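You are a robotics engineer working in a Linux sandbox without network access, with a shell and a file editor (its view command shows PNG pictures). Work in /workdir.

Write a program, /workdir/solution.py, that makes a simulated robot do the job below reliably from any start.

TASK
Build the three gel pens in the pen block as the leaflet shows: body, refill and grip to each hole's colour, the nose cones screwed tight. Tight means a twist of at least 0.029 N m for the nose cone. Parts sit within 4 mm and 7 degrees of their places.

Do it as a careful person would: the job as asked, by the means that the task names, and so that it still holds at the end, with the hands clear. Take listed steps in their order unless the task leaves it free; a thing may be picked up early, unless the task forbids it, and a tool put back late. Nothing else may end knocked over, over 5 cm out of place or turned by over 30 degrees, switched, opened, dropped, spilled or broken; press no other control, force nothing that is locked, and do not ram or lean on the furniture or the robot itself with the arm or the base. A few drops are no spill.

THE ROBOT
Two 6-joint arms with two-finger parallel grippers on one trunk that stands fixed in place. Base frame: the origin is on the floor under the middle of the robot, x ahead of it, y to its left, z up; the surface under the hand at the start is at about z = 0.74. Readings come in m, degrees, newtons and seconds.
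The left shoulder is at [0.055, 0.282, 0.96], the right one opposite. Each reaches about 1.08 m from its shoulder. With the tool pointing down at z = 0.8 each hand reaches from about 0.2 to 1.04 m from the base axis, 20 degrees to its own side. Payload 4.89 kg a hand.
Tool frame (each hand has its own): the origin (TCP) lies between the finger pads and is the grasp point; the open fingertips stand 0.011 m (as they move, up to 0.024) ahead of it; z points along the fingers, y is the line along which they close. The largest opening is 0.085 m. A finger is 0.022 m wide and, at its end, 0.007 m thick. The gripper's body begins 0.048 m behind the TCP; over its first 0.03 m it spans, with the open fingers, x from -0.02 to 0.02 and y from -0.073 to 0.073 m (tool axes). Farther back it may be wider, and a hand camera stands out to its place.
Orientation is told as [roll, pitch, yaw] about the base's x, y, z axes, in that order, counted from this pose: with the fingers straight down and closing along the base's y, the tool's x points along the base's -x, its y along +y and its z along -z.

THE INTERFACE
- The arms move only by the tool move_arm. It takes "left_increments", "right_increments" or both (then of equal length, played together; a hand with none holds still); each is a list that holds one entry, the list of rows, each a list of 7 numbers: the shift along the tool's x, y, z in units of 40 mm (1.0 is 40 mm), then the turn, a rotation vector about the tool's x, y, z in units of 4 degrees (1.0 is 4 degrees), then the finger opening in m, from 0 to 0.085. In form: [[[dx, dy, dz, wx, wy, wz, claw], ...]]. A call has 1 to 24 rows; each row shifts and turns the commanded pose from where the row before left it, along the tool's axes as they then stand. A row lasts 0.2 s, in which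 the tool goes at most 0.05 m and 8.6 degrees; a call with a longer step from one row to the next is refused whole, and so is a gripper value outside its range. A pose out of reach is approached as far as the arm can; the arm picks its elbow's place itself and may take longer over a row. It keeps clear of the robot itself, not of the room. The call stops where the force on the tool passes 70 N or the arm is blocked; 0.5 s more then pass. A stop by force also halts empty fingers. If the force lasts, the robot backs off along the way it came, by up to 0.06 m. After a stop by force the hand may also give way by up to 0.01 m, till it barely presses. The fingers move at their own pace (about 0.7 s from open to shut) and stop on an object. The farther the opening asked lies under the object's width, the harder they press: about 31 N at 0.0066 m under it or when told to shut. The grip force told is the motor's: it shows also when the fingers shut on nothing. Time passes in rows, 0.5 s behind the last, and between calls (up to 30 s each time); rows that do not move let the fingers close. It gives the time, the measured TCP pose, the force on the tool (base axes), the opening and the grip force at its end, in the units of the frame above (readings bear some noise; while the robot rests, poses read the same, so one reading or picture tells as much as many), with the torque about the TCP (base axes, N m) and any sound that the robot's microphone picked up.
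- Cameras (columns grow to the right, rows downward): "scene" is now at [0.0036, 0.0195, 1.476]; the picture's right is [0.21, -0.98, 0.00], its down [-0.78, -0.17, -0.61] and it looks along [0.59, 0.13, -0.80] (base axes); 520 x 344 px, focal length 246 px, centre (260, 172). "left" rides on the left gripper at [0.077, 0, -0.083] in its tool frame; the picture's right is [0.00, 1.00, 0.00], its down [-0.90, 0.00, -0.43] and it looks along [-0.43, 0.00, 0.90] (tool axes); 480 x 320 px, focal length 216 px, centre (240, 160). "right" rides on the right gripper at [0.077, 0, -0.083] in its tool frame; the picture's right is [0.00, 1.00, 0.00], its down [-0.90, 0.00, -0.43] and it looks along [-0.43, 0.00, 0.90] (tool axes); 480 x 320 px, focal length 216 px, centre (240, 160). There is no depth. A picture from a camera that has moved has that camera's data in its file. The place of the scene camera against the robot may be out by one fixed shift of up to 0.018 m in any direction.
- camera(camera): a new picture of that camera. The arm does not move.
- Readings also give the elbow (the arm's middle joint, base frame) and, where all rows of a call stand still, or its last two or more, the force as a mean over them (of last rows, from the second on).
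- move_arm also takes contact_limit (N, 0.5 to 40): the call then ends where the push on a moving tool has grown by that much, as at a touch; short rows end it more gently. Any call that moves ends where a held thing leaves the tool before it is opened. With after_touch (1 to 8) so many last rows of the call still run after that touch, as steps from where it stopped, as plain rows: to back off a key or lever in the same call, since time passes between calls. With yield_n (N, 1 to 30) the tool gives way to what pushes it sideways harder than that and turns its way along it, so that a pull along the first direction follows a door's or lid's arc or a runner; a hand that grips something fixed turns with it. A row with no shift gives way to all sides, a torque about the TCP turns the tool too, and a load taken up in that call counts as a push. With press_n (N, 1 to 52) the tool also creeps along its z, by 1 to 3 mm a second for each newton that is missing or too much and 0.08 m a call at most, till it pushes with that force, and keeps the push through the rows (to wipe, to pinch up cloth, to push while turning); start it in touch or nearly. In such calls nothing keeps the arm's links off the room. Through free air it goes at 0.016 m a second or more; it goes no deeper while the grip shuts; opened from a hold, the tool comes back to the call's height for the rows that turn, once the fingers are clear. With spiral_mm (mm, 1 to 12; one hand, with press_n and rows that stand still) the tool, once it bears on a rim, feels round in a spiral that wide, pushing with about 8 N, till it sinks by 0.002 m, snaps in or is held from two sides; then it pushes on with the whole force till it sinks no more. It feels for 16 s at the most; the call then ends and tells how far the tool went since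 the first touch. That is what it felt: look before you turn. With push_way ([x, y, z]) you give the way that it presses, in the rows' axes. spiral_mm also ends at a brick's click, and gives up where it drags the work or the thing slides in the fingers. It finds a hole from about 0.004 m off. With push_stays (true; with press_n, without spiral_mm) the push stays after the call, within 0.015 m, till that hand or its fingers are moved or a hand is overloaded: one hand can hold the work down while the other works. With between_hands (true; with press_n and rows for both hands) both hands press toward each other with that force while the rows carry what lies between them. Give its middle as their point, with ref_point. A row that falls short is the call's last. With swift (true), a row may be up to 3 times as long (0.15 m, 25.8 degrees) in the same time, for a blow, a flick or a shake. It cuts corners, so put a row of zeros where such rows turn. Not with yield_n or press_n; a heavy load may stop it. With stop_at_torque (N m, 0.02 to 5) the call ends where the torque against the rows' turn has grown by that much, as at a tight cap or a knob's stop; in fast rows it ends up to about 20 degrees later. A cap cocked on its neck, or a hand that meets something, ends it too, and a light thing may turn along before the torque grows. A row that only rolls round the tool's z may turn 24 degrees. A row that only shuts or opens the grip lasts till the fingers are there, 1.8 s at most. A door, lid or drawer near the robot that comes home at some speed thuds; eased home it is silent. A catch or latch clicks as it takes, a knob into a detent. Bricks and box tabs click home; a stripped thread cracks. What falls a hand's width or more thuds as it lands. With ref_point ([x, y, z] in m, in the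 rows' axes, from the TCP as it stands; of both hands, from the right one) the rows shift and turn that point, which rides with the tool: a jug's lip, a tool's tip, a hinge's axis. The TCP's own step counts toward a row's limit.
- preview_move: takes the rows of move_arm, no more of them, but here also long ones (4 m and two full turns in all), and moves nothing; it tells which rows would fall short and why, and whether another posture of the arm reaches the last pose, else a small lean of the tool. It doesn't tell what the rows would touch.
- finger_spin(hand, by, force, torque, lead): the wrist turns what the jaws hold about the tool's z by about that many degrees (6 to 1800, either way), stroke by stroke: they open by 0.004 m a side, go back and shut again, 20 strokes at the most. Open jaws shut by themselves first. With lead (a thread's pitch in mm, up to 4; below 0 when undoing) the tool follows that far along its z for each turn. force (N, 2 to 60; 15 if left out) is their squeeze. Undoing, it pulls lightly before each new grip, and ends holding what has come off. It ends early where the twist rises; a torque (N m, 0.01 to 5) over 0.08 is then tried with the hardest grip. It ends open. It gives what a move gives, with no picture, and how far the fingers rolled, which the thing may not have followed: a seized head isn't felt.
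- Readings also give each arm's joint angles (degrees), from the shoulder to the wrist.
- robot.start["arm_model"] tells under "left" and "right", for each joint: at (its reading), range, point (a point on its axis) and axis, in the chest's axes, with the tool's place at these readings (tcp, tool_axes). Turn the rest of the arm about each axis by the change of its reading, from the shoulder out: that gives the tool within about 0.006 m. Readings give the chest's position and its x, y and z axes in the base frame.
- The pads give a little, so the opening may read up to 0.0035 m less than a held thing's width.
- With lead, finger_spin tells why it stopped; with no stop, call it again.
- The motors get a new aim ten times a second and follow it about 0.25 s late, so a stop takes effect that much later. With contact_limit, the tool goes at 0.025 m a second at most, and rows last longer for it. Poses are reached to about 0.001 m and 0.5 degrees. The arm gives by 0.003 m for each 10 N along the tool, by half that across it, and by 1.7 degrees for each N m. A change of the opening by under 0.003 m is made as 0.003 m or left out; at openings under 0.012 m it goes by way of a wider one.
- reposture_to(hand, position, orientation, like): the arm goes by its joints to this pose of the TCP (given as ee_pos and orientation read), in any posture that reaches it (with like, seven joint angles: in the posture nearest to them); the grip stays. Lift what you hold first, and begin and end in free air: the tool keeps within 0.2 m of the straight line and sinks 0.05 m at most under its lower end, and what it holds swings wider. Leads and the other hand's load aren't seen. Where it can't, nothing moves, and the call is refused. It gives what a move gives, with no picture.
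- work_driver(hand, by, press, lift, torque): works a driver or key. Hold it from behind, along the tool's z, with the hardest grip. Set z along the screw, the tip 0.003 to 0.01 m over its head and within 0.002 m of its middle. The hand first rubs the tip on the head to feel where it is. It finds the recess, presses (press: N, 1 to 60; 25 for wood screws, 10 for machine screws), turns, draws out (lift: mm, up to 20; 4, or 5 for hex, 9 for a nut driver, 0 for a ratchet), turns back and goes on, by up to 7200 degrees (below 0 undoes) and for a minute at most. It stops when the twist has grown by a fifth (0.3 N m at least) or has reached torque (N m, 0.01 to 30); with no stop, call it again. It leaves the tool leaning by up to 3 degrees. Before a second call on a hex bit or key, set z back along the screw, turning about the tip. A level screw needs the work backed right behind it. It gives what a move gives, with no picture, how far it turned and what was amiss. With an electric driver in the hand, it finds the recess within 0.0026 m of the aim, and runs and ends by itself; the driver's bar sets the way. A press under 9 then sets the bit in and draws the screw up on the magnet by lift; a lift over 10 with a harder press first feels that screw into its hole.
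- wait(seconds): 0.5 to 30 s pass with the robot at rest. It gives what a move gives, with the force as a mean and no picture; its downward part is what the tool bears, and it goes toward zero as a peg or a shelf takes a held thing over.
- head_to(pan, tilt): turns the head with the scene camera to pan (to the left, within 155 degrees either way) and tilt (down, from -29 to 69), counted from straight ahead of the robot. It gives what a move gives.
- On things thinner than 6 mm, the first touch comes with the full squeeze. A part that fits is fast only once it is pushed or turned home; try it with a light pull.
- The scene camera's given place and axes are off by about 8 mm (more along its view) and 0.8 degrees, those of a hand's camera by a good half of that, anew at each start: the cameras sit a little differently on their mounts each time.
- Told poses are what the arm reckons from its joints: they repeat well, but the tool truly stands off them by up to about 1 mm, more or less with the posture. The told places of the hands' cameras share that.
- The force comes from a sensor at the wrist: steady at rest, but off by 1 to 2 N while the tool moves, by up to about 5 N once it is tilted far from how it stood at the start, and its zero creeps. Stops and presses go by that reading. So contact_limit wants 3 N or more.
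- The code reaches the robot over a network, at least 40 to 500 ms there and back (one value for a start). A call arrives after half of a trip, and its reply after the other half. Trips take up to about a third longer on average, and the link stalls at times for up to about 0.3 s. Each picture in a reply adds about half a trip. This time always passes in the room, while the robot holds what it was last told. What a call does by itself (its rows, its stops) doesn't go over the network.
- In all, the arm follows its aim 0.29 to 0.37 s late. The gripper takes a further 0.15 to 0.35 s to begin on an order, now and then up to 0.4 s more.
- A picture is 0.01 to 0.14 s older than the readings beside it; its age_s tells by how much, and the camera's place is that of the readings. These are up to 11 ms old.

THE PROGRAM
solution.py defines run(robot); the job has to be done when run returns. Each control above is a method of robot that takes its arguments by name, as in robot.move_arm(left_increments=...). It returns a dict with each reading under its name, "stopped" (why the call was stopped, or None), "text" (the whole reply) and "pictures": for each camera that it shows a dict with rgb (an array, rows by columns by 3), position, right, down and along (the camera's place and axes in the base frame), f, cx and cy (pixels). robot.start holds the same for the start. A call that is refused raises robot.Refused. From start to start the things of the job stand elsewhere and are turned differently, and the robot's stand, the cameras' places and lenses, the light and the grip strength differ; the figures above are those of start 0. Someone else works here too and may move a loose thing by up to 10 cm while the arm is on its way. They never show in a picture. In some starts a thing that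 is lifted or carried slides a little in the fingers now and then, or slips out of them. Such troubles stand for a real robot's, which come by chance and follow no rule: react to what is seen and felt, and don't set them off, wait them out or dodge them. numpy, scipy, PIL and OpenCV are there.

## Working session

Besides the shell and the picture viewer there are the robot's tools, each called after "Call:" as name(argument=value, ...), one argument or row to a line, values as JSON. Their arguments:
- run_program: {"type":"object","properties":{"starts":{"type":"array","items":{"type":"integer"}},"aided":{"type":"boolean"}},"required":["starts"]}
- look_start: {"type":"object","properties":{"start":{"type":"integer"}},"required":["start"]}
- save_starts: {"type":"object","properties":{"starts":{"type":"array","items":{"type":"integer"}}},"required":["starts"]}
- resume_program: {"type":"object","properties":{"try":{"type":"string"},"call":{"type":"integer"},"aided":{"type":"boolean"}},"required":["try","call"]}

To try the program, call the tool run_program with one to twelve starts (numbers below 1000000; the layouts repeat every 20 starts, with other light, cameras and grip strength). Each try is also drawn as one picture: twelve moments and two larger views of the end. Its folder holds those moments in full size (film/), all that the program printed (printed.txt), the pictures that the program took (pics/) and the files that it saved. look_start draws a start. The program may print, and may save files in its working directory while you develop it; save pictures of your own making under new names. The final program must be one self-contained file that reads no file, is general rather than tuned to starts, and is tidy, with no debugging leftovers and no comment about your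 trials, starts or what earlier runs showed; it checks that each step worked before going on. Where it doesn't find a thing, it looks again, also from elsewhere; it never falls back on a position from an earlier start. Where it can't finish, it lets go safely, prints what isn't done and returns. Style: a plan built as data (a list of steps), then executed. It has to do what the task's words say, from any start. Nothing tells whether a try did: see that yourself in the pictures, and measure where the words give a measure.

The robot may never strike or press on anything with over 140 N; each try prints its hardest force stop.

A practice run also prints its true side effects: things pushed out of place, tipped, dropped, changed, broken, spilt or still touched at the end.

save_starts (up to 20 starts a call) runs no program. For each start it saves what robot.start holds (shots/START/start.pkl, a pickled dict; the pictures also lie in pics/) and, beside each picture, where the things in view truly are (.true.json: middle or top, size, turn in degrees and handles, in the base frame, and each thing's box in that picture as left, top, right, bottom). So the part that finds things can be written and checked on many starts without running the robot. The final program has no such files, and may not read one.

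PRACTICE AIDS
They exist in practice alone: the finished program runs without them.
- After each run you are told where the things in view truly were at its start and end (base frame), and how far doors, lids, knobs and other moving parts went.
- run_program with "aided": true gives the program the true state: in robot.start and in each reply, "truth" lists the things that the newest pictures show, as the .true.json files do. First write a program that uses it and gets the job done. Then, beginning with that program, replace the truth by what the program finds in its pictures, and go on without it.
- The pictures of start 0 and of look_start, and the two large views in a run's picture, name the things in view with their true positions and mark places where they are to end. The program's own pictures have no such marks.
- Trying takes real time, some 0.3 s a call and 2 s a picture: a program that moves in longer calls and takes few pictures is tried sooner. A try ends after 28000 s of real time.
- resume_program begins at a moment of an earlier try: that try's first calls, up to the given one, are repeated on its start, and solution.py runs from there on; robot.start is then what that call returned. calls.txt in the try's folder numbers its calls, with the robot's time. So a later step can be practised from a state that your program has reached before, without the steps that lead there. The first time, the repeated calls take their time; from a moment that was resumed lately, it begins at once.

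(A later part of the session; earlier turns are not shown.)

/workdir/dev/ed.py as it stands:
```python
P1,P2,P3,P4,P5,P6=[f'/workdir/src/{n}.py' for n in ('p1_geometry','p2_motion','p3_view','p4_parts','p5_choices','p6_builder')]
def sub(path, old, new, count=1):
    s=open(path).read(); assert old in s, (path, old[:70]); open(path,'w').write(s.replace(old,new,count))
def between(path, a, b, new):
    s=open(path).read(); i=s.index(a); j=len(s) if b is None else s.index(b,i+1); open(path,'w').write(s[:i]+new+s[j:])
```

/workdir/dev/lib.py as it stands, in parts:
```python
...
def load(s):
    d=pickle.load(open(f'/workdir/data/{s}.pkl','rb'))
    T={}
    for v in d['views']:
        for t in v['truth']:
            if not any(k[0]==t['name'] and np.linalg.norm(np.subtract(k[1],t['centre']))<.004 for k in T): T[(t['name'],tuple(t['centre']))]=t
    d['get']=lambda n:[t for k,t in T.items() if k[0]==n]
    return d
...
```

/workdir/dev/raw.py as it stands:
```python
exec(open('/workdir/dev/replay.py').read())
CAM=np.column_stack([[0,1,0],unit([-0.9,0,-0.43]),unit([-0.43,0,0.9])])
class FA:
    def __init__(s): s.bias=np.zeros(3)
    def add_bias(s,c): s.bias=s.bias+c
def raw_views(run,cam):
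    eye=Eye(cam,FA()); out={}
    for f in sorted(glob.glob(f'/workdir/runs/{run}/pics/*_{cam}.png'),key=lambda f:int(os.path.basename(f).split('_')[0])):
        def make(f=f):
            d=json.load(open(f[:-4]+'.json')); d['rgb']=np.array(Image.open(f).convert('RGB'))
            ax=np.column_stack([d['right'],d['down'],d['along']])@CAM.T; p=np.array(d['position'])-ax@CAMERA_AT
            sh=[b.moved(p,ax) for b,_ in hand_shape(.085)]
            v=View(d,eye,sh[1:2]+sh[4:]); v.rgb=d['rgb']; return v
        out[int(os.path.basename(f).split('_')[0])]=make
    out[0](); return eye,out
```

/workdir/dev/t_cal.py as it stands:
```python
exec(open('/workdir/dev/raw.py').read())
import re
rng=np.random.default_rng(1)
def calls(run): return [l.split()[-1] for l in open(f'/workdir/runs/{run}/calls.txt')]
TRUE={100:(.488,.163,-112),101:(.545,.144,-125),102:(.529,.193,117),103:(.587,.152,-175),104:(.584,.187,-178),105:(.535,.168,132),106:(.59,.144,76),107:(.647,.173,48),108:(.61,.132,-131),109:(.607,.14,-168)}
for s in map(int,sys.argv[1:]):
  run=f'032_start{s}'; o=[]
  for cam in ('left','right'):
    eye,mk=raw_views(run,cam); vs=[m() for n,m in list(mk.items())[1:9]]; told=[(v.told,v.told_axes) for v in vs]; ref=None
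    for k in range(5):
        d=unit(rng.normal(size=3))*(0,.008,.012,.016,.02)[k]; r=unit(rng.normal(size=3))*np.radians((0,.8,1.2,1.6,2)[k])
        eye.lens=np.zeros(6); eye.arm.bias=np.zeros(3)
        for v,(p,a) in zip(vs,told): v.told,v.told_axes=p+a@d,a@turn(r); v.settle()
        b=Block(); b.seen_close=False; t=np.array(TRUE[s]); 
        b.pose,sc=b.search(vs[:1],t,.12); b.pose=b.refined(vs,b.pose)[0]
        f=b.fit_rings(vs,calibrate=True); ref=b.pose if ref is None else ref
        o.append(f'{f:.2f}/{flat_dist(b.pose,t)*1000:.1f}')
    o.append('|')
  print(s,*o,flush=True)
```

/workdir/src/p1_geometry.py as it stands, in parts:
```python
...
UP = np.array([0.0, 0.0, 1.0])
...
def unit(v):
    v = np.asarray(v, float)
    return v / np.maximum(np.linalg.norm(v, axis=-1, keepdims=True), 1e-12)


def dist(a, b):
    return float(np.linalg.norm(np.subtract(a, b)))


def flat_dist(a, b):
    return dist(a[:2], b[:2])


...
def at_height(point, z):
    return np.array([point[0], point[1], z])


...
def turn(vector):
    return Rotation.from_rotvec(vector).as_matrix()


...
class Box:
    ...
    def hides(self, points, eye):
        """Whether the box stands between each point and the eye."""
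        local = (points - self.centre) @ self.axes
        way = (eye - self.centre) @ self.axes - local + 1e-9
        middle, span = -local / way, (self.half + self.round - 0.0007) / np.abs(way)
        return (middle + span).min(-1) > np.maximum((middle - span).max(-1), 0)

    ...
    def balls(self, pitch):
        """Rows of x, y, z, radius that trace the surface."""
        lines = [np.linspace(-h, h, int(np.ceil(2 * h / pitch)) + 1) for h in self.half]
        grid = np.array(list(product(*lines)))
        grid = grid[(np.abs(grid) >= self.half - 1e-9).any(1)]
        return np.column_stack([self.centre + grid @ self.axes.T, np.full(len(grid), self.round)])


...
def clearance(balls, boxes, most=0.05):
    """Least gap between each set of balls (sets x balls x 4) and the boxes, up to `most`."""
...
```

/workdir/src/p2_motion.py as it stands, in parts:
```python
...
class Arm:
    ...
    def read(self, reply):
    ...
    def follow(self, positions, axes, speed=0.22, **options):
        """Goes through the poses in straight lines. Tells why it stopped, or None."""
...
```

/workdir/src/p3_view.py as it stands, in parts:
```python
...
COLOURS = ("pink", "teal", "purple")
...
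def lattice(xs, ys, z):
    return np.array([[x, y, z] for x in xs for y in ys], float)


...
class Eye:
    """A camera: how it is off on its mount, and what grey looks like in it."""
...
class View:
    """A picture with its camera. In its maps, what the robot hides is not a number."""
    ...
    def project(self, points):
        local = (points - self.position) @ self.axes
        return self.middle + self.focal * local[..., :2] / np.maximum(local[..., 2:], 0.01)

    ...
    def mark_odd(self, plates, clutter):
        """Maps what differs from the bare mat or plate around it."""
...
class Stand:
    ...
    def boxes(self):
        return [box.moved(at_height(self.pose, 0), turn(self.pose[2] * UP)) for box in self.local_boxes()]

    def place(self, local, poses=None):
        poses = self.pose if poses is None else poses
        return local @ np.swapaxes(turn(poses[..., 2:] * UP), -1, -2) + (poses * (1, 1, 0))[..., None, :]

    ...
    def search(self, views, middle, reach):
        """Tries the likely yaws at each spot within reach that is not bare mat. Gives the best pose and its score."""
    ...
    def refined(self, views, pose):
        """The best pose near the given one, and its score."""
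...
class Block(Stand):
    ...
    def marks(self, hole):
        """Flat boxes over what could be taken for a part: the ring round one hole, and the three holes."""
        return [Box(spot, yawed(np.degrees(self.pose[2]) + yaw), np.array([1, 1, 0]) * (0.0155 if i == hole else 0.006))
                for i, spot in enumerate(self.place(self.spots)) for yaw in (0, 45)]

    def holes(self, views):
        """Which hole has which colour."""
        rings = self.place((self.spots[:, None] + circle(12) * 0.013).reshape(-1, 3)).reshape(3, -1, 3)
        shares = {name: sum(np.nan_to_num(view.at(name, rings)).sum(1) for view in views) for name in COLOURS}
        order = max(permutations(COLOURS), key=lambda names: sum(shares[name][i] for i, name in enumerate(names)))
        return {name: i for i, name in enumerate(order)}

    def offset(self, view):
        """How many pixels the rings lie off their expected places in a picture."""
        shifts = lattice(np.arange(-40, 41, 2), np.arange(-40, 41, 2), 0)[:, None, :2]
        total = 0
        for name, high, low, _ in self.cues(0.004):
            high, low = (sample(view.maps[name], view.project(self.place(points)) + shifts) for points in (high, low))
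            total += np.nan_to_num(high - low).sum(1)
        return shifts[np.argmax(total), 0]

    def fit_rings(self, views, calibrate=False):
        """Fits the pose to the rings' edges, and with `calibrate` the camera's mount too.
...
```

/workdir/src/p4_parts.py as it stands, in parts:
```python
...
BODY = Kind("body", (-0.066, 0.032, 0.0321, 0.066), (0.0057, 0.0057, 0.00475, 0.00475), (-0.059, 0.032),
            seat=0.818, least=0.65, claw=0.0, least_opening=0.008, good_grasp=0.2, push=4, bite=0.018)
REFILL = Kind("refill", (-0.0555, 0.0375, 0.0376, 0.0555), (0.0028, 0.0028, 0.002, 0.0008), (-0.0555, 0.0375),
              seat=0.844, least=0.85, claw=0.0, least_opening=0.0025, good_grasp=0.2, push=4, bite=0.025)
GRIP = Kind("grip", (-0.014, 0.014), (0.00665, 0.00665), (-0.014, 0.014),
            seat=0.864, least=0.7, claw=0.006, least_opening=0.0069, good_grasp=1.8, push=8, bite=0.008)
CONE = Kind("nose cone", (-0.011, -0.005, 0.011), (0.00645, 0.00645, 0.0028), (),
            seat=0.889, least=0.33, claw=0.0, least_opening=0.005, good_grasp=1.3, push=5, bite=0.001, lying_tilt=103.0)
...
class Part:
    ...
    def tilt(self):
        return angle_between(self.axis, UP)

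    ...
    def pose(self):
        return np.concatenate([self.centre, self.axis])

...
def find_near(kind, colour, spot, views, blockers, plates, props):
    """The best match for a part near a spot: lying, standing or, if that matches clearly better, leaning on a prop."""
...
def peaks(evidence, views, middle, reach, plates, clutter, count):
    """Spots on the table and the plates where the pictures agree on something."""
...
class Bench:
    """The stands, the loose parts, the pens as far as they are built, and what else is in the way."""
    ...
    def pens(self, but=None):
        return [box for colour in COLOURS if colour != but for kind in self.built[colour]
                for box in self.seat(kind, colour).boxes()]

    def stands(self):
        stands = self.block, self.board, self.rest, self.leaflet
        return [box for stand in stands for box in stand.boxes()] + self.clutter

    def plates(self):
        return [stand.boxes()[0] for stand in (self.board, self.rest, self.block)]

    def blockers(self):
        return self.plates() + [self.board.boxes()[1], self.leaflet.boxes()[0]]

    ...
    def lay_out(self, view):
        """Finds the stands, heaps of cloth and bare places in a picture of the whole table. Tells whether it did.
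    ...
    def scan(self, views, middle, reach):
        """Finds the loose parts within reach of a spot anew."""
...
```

View /workdir/view/m.png

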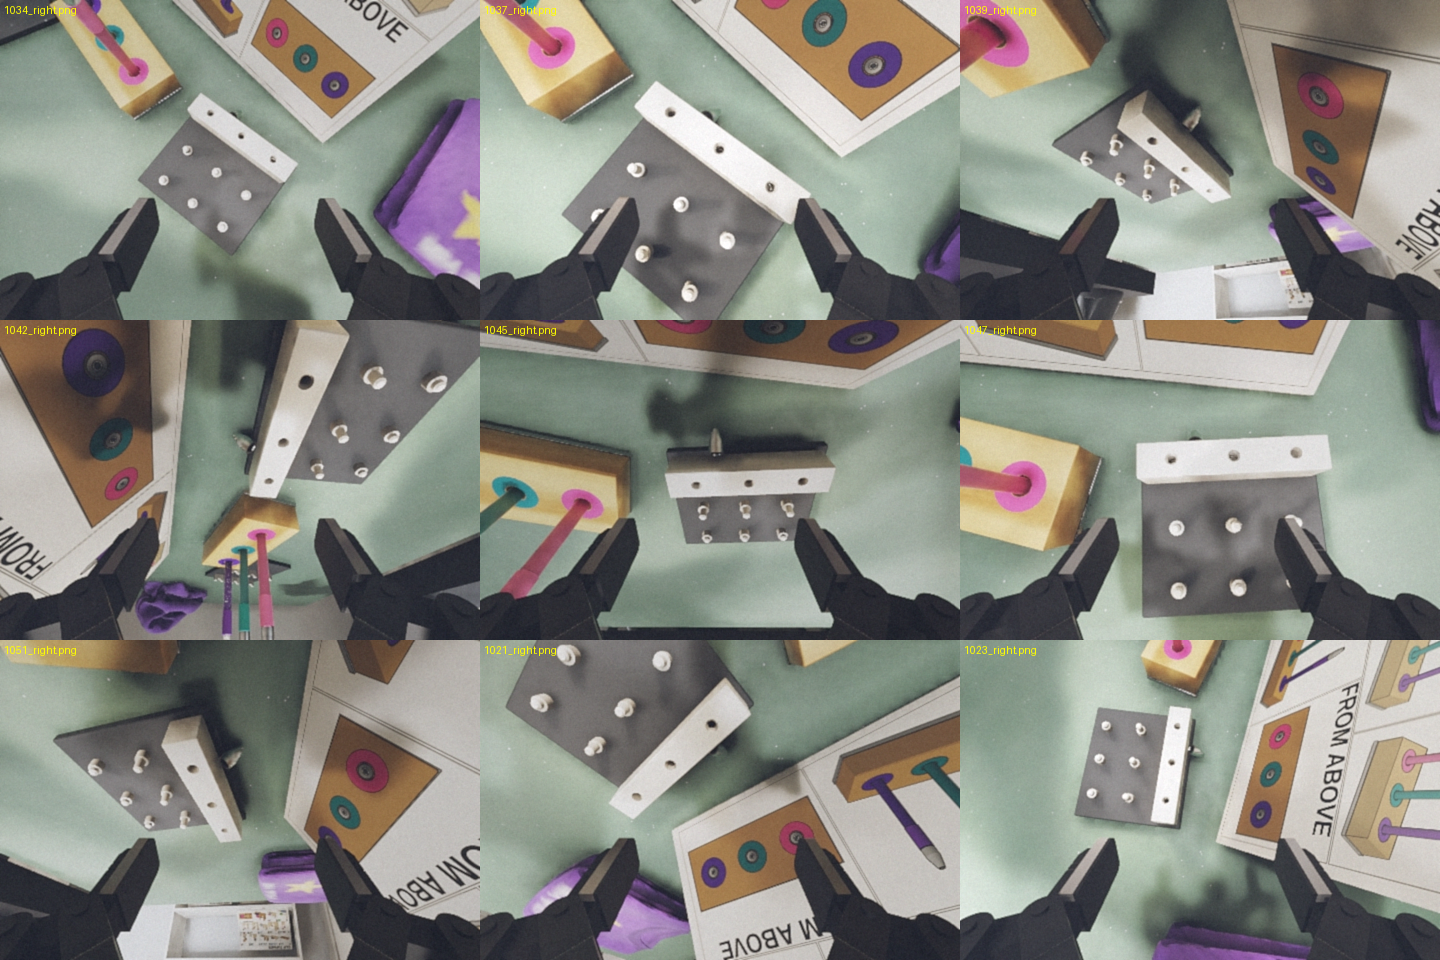

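```bash
cd /workdir; export OMP_NUM_THREADS=1 OPENBLAS_NUM_THREADS=1; python - <<'E'
import re
L=[l.split() for l in open('runs/032_start106/calls.txt')]
# group consecutive camera calls by time gaps
print(' '.join(f"{l[0]}:{float(l[1]):.0f}" for l in L if l[-1]=='camera' and int(l[0])>665))
E
cat > dev/t_106.py <<'E'
exec(open('/workdir/dev/raw.py').read())
run='032_start106'
eye,mk=raw_views(run,'right'); ks=list(mk)
vs=[mk[k]() for k in ks[1:9]]
B=Bench(); b=B.block; t=np.array((.59,.144,76))
b.pose,sc=b.search(vs[:1],t,.12); b.pose=b.refined(vs,b.pose)[0]; print(b.fit_rings(vs,calibrate=True),b.pose)
d=json.load(open(f'/workdir/runs/{run}/pics/004_scene.json')); d['rgb']=np.array(Image.open(f'/workdir/runs/{run}/pics/004_scene.png').convert('RGB'))
b.seen_close=True
for s in (B.board,B.rest,B.leaflet): s.seen_close=False
print(B.lay_out(View(d,Eye('scene'))))
B.holes=b.holes(vs); B.leaflet.pose=B.leaflet.refined(vs,B.leaflet.pose)[0]; B.leaflet.seen_close=True
B.loose=[]; B.built={c:[BODY,REFILL,GRIP]+([CONE] if c!='purple' else []) for c in COLOURS}
last=[mk[k]() for k in (1037,1039,1042,1045,1047,1051)]
B.follow(B.board,last); print(B.board.pose)
mid=B.board.place(np.array([[-0.02,0.075,0.75]]))[0]
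pickle.dump((None),open('/tmp/x','wb'))
late=[k for k in ks if 670<k<1055]; print(late)
E
python dev/t_106.py
```

```text
671:1945 673:1949 676:1955 678:1959 682:1972 684:1976 686:1986 689:1998 693:2008 695:2012 698:2024 700:2034 702:2038 705:2043 708:2053 711:2059 714:2069 716:2079 718:2083 722:2093 724:2098 726:2101 728:2111 730:2116 733:2126 735:2130 737:2134 741:2146 743:2158 746:2169 748:2172 750:2175 754:2188 756:2200 759:2209 761:2212 765:2226 768:2233 771:2250 773:2254 776:2260 778:2264 782:2277 784:2281 788:2301 792:2311 794:2316 798:2329 800:2333 802:2343 804:2346 806:2349 809:2355 812:2365 814:2369 816:2381 819:2392 822:2398 824:2402 826:2405 828:2417 830:2420 832:2423 834:2426 837:2437 839:2442 841:2452 844:2463 848:2474 850:2478 853:2490 855:2499 857:2503 860:2508 863:2518 866:2524 869:2534 871:2546 873:2550 877:2560 879:2565 881:2568 883:2578 885:2583 888:2593 890:2596 892:2600 896:2613 900:2633 904:2643 906:2648 908:2651 911:2663 913:2673 915:2676 919:2690 921:2693 924:2700 927:2707 929:2719 932:2728 935:2738 938:2745 940:2748 942:2759 944:2763 946:2767 948:2771 951:2782 954:2790 956:2801 959:2810 962:2820 965:2827 967:2830 969:2840 971:2844 974:2854 977:2860 979:2864 983:2878 999:2929 1001:2933 1004:2939 1006:2944 1008:2949 1010:2955 1021:2990 1024:2998 1029:3013 1046:3054 1050:3065 1054:3073 1057:3082
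0.9727891156462585 [0.6 0.1 1.3]
True
[ 0.6 -0.1  4.8]
[731, 733, 736, 738, 743, 745, 747, 750, 754, 756, 759, 761, 763, 766, 769, 772, 775, 778, 780, 784, 786, 788, 790, 792, 795, 797, 799, 803, 805, 808, 810, 812, 817, 819, 822, 824, 828, 831, 834, 836, 839, 841, 845, 847, 851, 856, 858, 862, 864, 866, 868, 870, 873, 876, 878, 880, 883, 886, 888, 890, 892, 894, 896, 899, 902, 904, 906, 909, 913, 915, 918, 920, 922, 925, 928, 931, 934, 936, 938, 943, 945, 947, 949, 951, 954, 956, 958, 962, 966, 970, 972, 974, 977, 979, 981, 985, 987, 991, 994, 996, 999, 1002, 1005, 1007, 1009, 1011, 1013, 1015, 1018, 1021, 1023, 1026, 1029, 1032, 1034, 1037, 1039, 1042, 1045, 1047, 1051]
```

```bash
cd /workdir; export OMP_NUM_THREADS=1 OPENBLAS_NUM_THREADS=1; python - <<'E'
s=open('dev/t_106.py').read()
s=s[:s.index("pickle.dump((None)")]
s+='''
np.set_printoptions(precision=4,suppress=True,linewidth=200)
late=[k for k in ks if 670<k<1055]
B.scan(last,mid,.04); print(B.loose); ref=B.loose[0]
if __name__=='__main__' and len(sys.argv)==1:
  o=[]
  for k in late:
    v=mk[k](); p=v.project(ref.centre[None])[0]
    hid=any(bx.hides(ref.centre[None],v.position)[0] for bx in B.blockers())
    o.append(f'{k}:d{dist(v.position,ref.centre):.2f} {p[0]:.0f},{p[1]:.0f}{" H" if hid else ""}')
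  print(' | '.join(o))
'''
open('dev/t_106.py','w').write(s)
E
python dev/t_106.py
```

```text
0.9727891156462585 [0.6 0.1 1.3]
True
[ 0.6 -0.1  4.8]
[]Traceback (most recent call last):
  File "/workdir/dev/t_106.py", line 19, in <module>
    B.scan(last,mid,.04); print(B.loose); ref=B.loose[0]
                                              ~~~~~~~^^^
IndexError: list index out of range
```

```bash
cd /workdir; export OMP_NUM_THREADS=1 OPENBLAS_NUM_THREADS=1; python - <<'E'
s=open('dev/t_106.py').read()
s=s[:s.index("B.scan(last,mid,.04)")]
s+='''
def tri(vs,px):
    A=np.zeros((3,3)); r=np.zeros(3)
    for v,p in zip(vs,px):
        d=unit(v.axes@np.array([*((np.array(p)-v.middle)/v.focal),1])); M=np.eye(3)-np.outer(d,d); A+=M; r+=M@v.position
    return np.linalg.solve(A,r)
c=tri(last[1:4],[(1192-960,118),(241,440-320),(716-480,440-320)]); print(c,B.board.pose, turn(-B.board.pose[2]*UP)@(c-at_height(B.board.pose,0)))
def trial(vs,mid,reach):
    B.loose=[]; blockers,plates=B.blockers(),B.plates()
    fixtures = B.board.boxes()[1:] + B.rest.boxes()[1:] + B.leaflet.boxes() + B.clutter
    masks=fixtures+B.pens()+B.block.marks(None)
    for v in vs: v.mark_odd(plates,masks)
    spots=peaks('odd',vs,mid,reach+.012,plates,masks,6)
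    o=[]
    for sp in spots:
        if flat_dist(sp,c)<.02 or reach>.1:
            f=find_near(CONE,None,sp,vs,blockers,plates,B.stands()+B.pens()); 
            if f.score>.2 or flat_dist(sp,c)<.02: o.append(f'[{flat_dist(sp,c)*1000:.0f}mm -> {dist(f.centre,c)*1000:.0f} s{f.score:.2f} t{f.tilt():.0f} clr{clearance(f.balls()[None],B.pens()+B.leaflet.boxes()+B.clutter)[0]:.3f}]')
    return ' '.join(o)
if __name__=='__main__' and len(sys.argv)==1:
  print(trial(last,c,.04))
  o=[]
  for k in late:
    v=mk[k](); p=v.project(c[None])[0]
    hid=any(bx.hides(c[None],v.position)[0] for bx in B.blockers())
    o.append(f'{k}:{dist(v.position,c):.2f} {p[0]:.0f},{p[1]:.0f}{" H" if hid else ""}')
  print(' | '.join(o))
'''
open('dev/t_106.py','w').write(s)
E
python dev/t_106.py
```

```text
0.9727891156462585 [0.6 0.1 1.3]
True
[ 0.6 -0.1  4.8]
[ 0.6242 -0.0313  0.7487] [ 0.5508 -0.0625  4.7623] [-0.0275  0.0749  0.7487]
[3mm -> 1 s0.33 t140 clr0.042]
731:0.19 235,112 | 733:0.20 235,118 | 736:0.19 237,114 | 738:0.20 236,112 | 743:0.20 239,119 | 745:0.19 238,115 | 747:0.29 239,116 | 750:0.29 237,114 | 754:0.29 240,116 | 756:0.29 238,117 | 759:0.29 238,115 | 761:0.19 233,112 | 763:0.19 234,117 | 766:0.19 237,112 | 769:0.20 237,120 | 772:0.20 241,119 | 775:0.19 234,116 | 778:0.29 237,116 | 780:0.29 235,114 | 784:0.29 241,117 | 786:0.29 237,117 | 788:0.29 239,118 | 790:0.19 244,114 | 792:0.19 238,113 | 795:0.20 240,122 | 797:0.19 241,117 | 799:0.20 244,121 | 803:0.19 245,114 | 805:0.29 241,111 | 808:0.29 238,119 | 810:0.29 241,118 | 812:0.29 241,117 | 817:0.29 243,114 | 819:0.30 178,108 H | 822:0.29 300,121 | 824:0.33 273,78 H | 828:0.34 217,73 H | 831:0.27 221,174 | 834:0.20 236,111 | 836:0.20 236,111 | 839:0.20 240,111 | 841:0.20 237,112 | 845:0.20 234,115 | 847:0.20 235,117 |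 851:0.29 238,112 | 856:0.29 239,117 | 858:0.29 235,116 | 862:0.29 236,114 | 864:0.29 237,113 | 866:0.19 236,111 | 868:0.19 235,113 | 870:0.19 234,118 | 873:0.19 237,114 | 876:0.20 237,119 | 878:0.20 241,120 | 880:0.29 239,117 | 883:0.29 237,114 | 886:0.29 236,116 | 888:0.29 236,116 | 890:0.29 235,114 | 892:0.20 240,113 | 894:0.20 238,112 | 896:0.20 238,113 | 899:0.20 237,113 | 902:0.20 237,116 | 904:0.20 236,114 | 906:0.29 237,115 | 909:0.29 240,114 | 913:0.29 239,116 | 915:0.29 237,116 | 918:0.29 239,113 | 920:0.19 234,112 | 922:0.19 234,117 | 925:0.19 237,112 | 928:0.20 237,121 | 931:0.20 241,120 | 934:0.19 234,115 | 936:0.29 236,116 | 938:0.29 236,114 | 943:0.29 240,117 | 945:0.29 237,118 | 947:0.29 239,117 | 949:0.20 244,114 | 951:0.19 238,113 | 954:0.20 239,123 | 956:0.19 242,117 | 958:0.20 244,120 | 962:0.19 244,114 | 966:0.28 239,119 | 970:0.29 240,111 | 972:0.29 244,115 | 974:0.29 244,115 | 977:0.29 239,118 | 979:0.20 233,110 | 981:0.19 233,115 | 985:0.19 235,117 | 987:0.20 235,120 | 991:0.20 242,121 | 994:0.19 235,112 | 996:0.29 236,112 | 999:0.29 240,118 | 1002:0.29 237,113 | 1005:0.29 235,115 | 1007:0.29 235,116 | 1009:0.20 235,115 | 1011:0.20 237,114 | 1013:0.20 236,111 | 1015:0.20 235,112 | 1018:0.20 238,115 | 1021:0.20 239,111 | 1023:0.29 238,113 | 1026:0.29 238,116 | 1029:0.29 238,113 | 1032:0.29 237,114 | 1034:0.29 237,114 | 1037:0.19 233,114 | 1039:0.20 234,117 | 1042:0.20 242,120 | 1045:0.20 236,121 | 1047:0.19 235,117 | 1051:0.19 234,115
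```

```bash
cd /workdir; export OMP_NUM_THREADS=1 OPENBLAS_NUM_THREADS=1; cat > /tmp/t2.py <<'E'
import sys; sys.argv.append('x')
exec(open('/workdir/dev/t_106.py').read())
groups=[];last_d=None
for k in late:
    v=mk[k](); near=dist(v.position,c)<.24
    if not groups or groups[-1][0]!=near or len(groups[-1][1])==(6 if near else 5): groups.append((near,[]))
    groups[-1][1].append(v)
for near,g in groups:
    print('close' if near else 'far  ',len(g),trial(g,c,.04 if near else .17),flush=True)
E
python /tmp/t2.py; sed -n '/^def viewpoints/,/^def /p' src/p5_choices.py
```

```text
0.9727891156462585 [0.6 0.1 1.3]
True
[ 0.6 -0.1  4.8]
[ 0.6242 -0.0313  0.7487] [ 0.5508 -0.0625  4.7623] [-0.0275  0.0749  0.7487]
close 6 [8mm -> 5 s0.28 t103 clr0.042]
far   5 [4mm -> 7 s0.33 t103 clr0.038] [119mm -> 131 s0.31 t103 clr0.007] [149mm -> 164 s0.32 t103 clr0.008] [193mm -> 195 s0.31 t103 clr0.017] [66mm -> 70 s0.22 t103 clr-0.001]
close 6 [5mm -> 9 s0.28 t103 clr0.042]
far   5 [4mm -> 8 s0.35 t103 clr0.043] [201mm -> 202 s0.26 t103 clr0.011] [119mm -> 130 s0.24 t103 clr0.006] [148mm -> 160 s0.26 t69 clr0.010]
close 6 [10mm -> 3 s0.32 t15 clr0.043]
far   5 [115mm -> 121 s0.29 t103 clr0.010] [3mm -> 6 s0.30 t103 clr0.042] [149mm -> 146 s0.22 t103 clr0.002] [198mm -> 188 s0.22 t103 clr0.022]
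far   5 [3mm -> 7 s0.33 t103 clr0.037] [159mm -> 152 s0.21 t0 clr0.034] [162mm -> 162 s0.22 t0 clr0.015] [122mm -> 123 s0.22 t0 clr0.038]
close 6 [4mm -> 2 s0.32 t140 clr0.043]
far   5 [4mm -> 5 s0.34 t24 clr0.043] [117mm -> 131 s0.30 t103 clr0.007] [200mm -> 204 s0.25 t103 clr0.012] [149mm -> 161 s0.25 t103 clr0.008]
close 6 [5mm -> 4 s0.31 t103 clr0.041]
far   5 [10mm -> 3 s0.36 t143 clr0.043] [119mm -> 133 s0.26 t103 clr0.005] [203mm -> 204 s0.21 t103 clr0.012] [151mm -> 152 s0.27 t103 clr0.009]
close 6 [8mm -> 8 s0.30 t103 clr0.041]
far   5 [4mm -> 7 s0.36 t103 clr0.042] [117mm -> 132 s0.30 t103 clr0.007] [194mm -> 194 s0.29 t103 clr0.017] [149mm -> 164 s0.31 t103 clr0.008]
close 6 [5mm -> 1 s0.29 t141 clr0.043]
far   5 [4mm -> 3 s0.33 t146 clr0.043] [203mm -> 206 s0.24 t103 clr0.011] [119mm -> 130 s0.23 t112 clr0.007] [148mm -> 157 s0.27 t103 clr0.009]
close 6 [8mm -> 7 s0.30 t103 clr0.043]
far   5 [3mm -> 8 s0.35 t103 clr0.042] [116mm -> 121 s0.30 t103 clr0.010] [149mm -> 159 s0.27 t103 clr0.009] [184mm -> 188 s0.27 t103 clr0.023] [157mm -> 161 s0.26 t69 clr0.010]
close 6 [4mm -> 1 s0.31 t140 clr0.042]
far   5 [119mm -> 132 s0.29 t103 clr0.009] [3mm -> 6 s0.33 t103 clr0.038] [10mm -> 8 s0.31 t103 clr0.043]
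close 6 [10mm -> 8 s0.28 t103 clr0.042]
far   5 [117mm -> 132 s0.29 t103 clr0.009] [8mm -> 7 s0.31 t103 clr0.037] [158mm -> 169 s0.26 t103 clr0.004]
close 6 [3mm -> 1 s0.33 t140 clr0.042]
def viewpoints(arm, marks, distance, place, slant, boxes, blockers):
    """Poses that show the marks at a place in the arm's picture, with their lines of sight and their costs."""
    target = marks.mean(0)
    axes = np.array([attitude(yaw, pitch) for yaw in range(-180, 180, 20) for pitch in range(-55, 96, 15)])
    sights = axes @ unit(CAMERA_ALONG + place[0] * np.array([0, 1, 0]) + place[1] * np.array([-0.9, 0, -0.43]))
    slants = np.degrees(np.arccos(-sights[:, 2]))
    axes, sights = (array[(slants >= slant[0]) & (slants <= slant[1])] for array in (axes, sights))
    cameras = target - distance * sights
    positions = cameras - axes @ CAMERA_AT
    gaps, spare = arm.room(positions, axes, WIDE, boxes)
    hidden = np.array([np.any([box.hides(marks, camera) for box in blockers], 0).mean() for camera in cameras])
    shade = np.linalg.norm((positions - 0.08 * axes[:, :, 2] - target)[:, :2], axis=1)
    good = (gaps > 0.018) & (spare > 6)
    return positions[good], axes[good], sights[good], (2 * hidden + 0.5 * ramp(shade, 0.12, 0.04))[good]
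```

```bash
cd /workdir; export OMP_NUM_THREADS=1 OPENBLAS_NUM_THREADS=1; python - <<'E'
s=open('dev/t_cal.py').read()
s=s.replace("b.pose,sc=b.search(vs[:1],t,.12); b.pose=b.refined(vs,b.pose)[0]","b.pose,sc=b.search(vs[:1],t,.12); p0=b.pose; b.pose=b.refined(vs,b.pose)[0]; p1=b.pose; offs=[tuple(b.offset(v).astype(int)) for v in vs]")
s=s.replace("        o.append(f'{f:.2f}","        if f<.7: print('  bad',s,cam,k,'sc',round(sc,2),'p0',np.round((p0-ref)[:2]*1000),round(np.degrees(p0-ref)[2]),'p1',np.round((p1-ref)[:2]*1000),round(np.degrees(p1-ref)[2]),[(int(a),int(b)) for a,b in offs],'lens',eye.lens[:3]*1000,np.degrees(eye.lens[3:]),'d',d*1000)\n        o.append(f'{f:.2f}")
open('dev/t_cal.py','w').write(s)
E
python dev/t_cal.py 100 101 102 103 104 105 106 107 108 109
```

```text
100 0.96/1.0 0.96/1.0 0.96/1.0 0.96/1.0 0.96/1.0 | 0.95/2.1 0.95/2.1 0.95/2.1 0.95/2.1 0.95/2.1 |
101 0.85/1.0 0.86/1.0 0.86/1.0 0.86/1.0 0.86/1.0 | 0.95/1.0 0.95/1.0 0.95/1.1 0.95/1.0 0.95/1.1 |
102 0.95/0.2 0.95/0.2 0.95/0.2 0.95/0.2 0.95/0.2 | 0.91/0.9 0.91/0.9 0.91/0.9 0.91/0.9 0.91/0.9 |
103 0.98/0.5 0.98/0.5 0.98/0.5 0.98/0.5 0.98/0.5 | 0.96/1.3 0.96/1.3 0.96/1.3 0.96/1.3 0.96/1.3 |
104 0.98/0.3 0.99/0.3 0.99/0.3 0.99/0.3 0.98/0.3 | 0.97/1.2 0.97/1.2 0.97/1.2 0.97/1.2 0.97/1.2 |
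105 0.98/0.8 0.98/0.8 0.98/0.8 0.98/0.8 0.98/0.8 | 0.99/1.3 0.99/1.2 0.99/1.3 0.99/1.3 0.99/1.3 |
106 0.96/1.0 0.96/1.0 0.95/1.0 0.96/1.0 0.96/1.0 | 0.97/1.4 0.97/1.4 0.97/1.4 0.97/1.4 0.97/1.4 |
107 0.92/0.4 0.92/0.4 0.92/0.4 0.92/0.4 0.92/0.4 | 1.00/1.0 0.99/1.0 0.99/1.0 1.00/1.0 0.99/1.0 |
108 0.99/0.4 0.99/0.4 0.99/0.4 0.99/0.4 0.99/0.4 | 0.89/1.1 0.89/1.1 0.89/1.1 0.89/1.1 0.89/1.1 |
109 0.95/0.6 0.95/0.6 0.96/0.6 0.96/0.6 0.95/0.6 | 1.00/1.0 1.00/1.0 1.00/1.0 1.00/1.0 1.00/1.0 |
```

```bash
cd /workdir; export OMP_NUM_THREADS=1 OPENBLAS_NUM_THREADS=1; (python dev/t_cal.py 105 106 107 108 109 100 101 102 103 104 | grep bad > /tmp/a.txt &  python dev/t_cal.py 109 108 107 106 105 104 103 102 101 100 | grep bad > /tmp/b.txt; wait); cat /tmp/a.txt /tmp/b.txt
```

```text
  bad 105 right 2 sc 1.48 p0 [-9. 15.] 1 p1 [-8. 16.] 0 [(0, 2), (0, 4), (-34, -38), (-16, 0), (16, -2), (8, -6), (24, -6), (-2, 10)] lens [-4.4 10.1  2.9] [ 0.9 -0.1  2.8] d [ -0.9 -11.9  -1.2]
  bad 106 left 4 sc 2.08 p0 [-23.  17.] -2 p1 [-21.  17.] -2 [(2, 0), (0, 0), (2, 10), (-4, 14), (-2, 6), (6, -4), (-14, -2), (-22, 18)] lens [-0.7 -5.9  0.5] [ 0.5 -1.7  0.4] d [ 13.7  10.6 -10. ]
  bad 108 left 4 sc 1.17 p0 [ 13. -19.] 0 p1 [  4. -20.] 1 [(-6, 2), (20, -36), (2, 0), (-38, -2), (18, -24), (-8, 28), (-8, -32), (-24, 14)] lens [  9.7  -1.2 -10.7] [-0.9 -1.7 10.8] d [ -9.4  -0.3 -17.7]
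  bad 100 left 3 sc 2.24 p0 [32. 13.] 0 p1 [31. 13.] 2 [(0, 0), (2, 0), (-30, -20), (12, 30), (-6, 0), (6, 10), (12, 18), (4, 30)] lens [ 10.6 -21.3 -12.6] [-1.6  0.3  2.1] d [-12.3  10.2  -0.6]
  bad 106 left 4 sc 1.23 p0 [  9. -13.] 0 p1 [  2. -15.] 1 [(-4, 2), (-4, 6), (4, 0), (-2, -2), (-2, -26), (12, -30), (-18, 2), (-14, 0)] lens [ 5.   0.8 16.3] [-1.3  1.2  0. ] d [ -9.4  -0.3 -17.7]
  bad 105 right 3 sc 0.95 p0 [-14.   6.] -1 p1 [-14.  14.] 0 [(-12, -34), (-18, -40), (-36, -32), (-22, 4), (6, 2), (-4, -6), (-38, -18), (-18, 12)] lens [ 55.1 -53.3 -26.1] [-16.8  -9.7  13.2] d [-13.4  -2.2  -8.4]
```

```bash
cd /workdir; export OMP_NUM_THREADS=1 OPENBLAS_NUM_THREADS=1; python - <<'E'
exec(open('/workdir/dev/ed.py').read())
sub(P3,"lattice(np.arange(-40, 41, 2), np.arange(-40, 41, 2), 0)","lattice(np.arange(-64, 65, 2), np.arange(-64, 65, 2), 0)")
E
(python dev/t_cal.py 105 106 107 108 109 100 101 102 103 104 | grep bad > /tmp/a.txt &  python dev/t_cal.py 109 108 107 106 105 104 103 102 101 100 | grep bad > /tmp/b.txt; wait); cat /tmp/a.txt /tmp/b.txt
```

```text
  bad 105 right 2 sc 1.48 p0 [-9. 15.] 1 p1 [-8. 16.] 0 [(0, 2), (0, 4), (-34, -38), (-16, 0), (16, -2), (8, -6), (24, -6), (-2, 10)] lens [-4.4 10.1  2.9] [ 0.9 -0.1  2.8] d [ -0.9 -11.9  -1.2]
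  bad 106 left 4 sc 2.08 p0 [-23.  17.] -2 p1 [-21.  17.] -2 [(2, 0), (0, 0), (2, 10), (-4, 14), (-2, 6), (6, -4), (-14, -2), (-22, 18)] lens [-0.7 -5.9  0.5] [ 0.5 -1.7  0.4] d [ 13.7  10.6 -10. ]
  bad 108 left 4 sc 1.17 p0 [ 13. -19.] 0 p1 [  4. -20.] 1 [(-6, 2), (20, -36), (2, 0), (-38, -2), (18, -24), (-8, 28), (-8, -32), (-24, 14)] lens [  9.7  -1.2 -10.7] [-0.9 -1.7 10.8] d [ -9.4  -0.3 -17.7]
  bad 108 right 4 sc 1.09 p0 [-3. 10.] 2 p1 [-4.  6.] 4 [(2, -2), (52, -16), (22, -54), (-54, 14), (12, 0), (54, 10), (10, 0), (-28, 16)] lens [-3.2 46.7  4.4] [ 8.  -1.5  8.2] d [  5.6   3.5 -18.9]
  bad 100 left 3 sc 2.24 p0 [32. 13.] 0 p1 [31. 13.] 2 [(0, 0), (2, 0), (-30, -20), (12, 30), (-6, 0), (6, 10), (12, 18), (4, 30)] lens [ 10.6 -21.3 -12.6] [-1.6  0.3  2.1] d [-12.3  10.2  -0.6]
  bad 108 right 4 sc 1.07 p0 [-9.  9.] -1 p1 [-1.  5.] 4 [(-2, -4), (44, -22), (14, -54), (-60, 8), (2, 0), (46, 4), (-52, 2), (-28, 16)] lens [ 45.  104.5 -79.5] [ 13.6  -5.  -11. ] d [  0.9   0.4 -20. ]
  bad 106 left 4 sc 1.23 p0 [  9. -13.] 0 p1 [  2. -15.] 1 [(-4, 2), (-2, -44), (4, 0), (-2, -2), (-2, -26), (12, -30), (-18, 2), (-14, 0)] lens [ 8.  16.2 -1.8] [-0.5  0.7  0.3] d [ -9.4  -0.3 -17.7]
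  bad 105 right 1 sc 1.12 p0 [ 4. 10.] -1 p1 [3. 4.] 1 [(2, -2), (-10, -54), (-38, -34), (-6, -6), (8, 6), (-56, -12), (-38, -16), (10, -8)] lens [55.  67.4 25.3] [ 11.4 -15.6   6. ] d [ 3.5 -0.2 -7.2]
  bad 105 right 2 sc 1.05 p0 [-3. -0.] 1 p1 [-4. -2.] -1 [(2, 0), (-8, -52), (-42, -38), (6, -58), (2, 4), (-8, 0), (-44, -22), (-8, -4)] lens [-95.8   7.6 -11.6] [-1.7 14.  11.7] d [ -3.2   5.5 -10.2]
  bad 101 left 3 sc 1.2 p0 [ -1. -17.] 1 p1 [  1. -13.] 0 [(2, -4), (24, -44), (18, -12), (-18, -8), (-2, 0), (38, -30), (38, -32), (-10, -16)] lens [-10.2  22.8  -7.5] [0.3 0.6 2.7] d [  2.7   0.3 -15.8]
```

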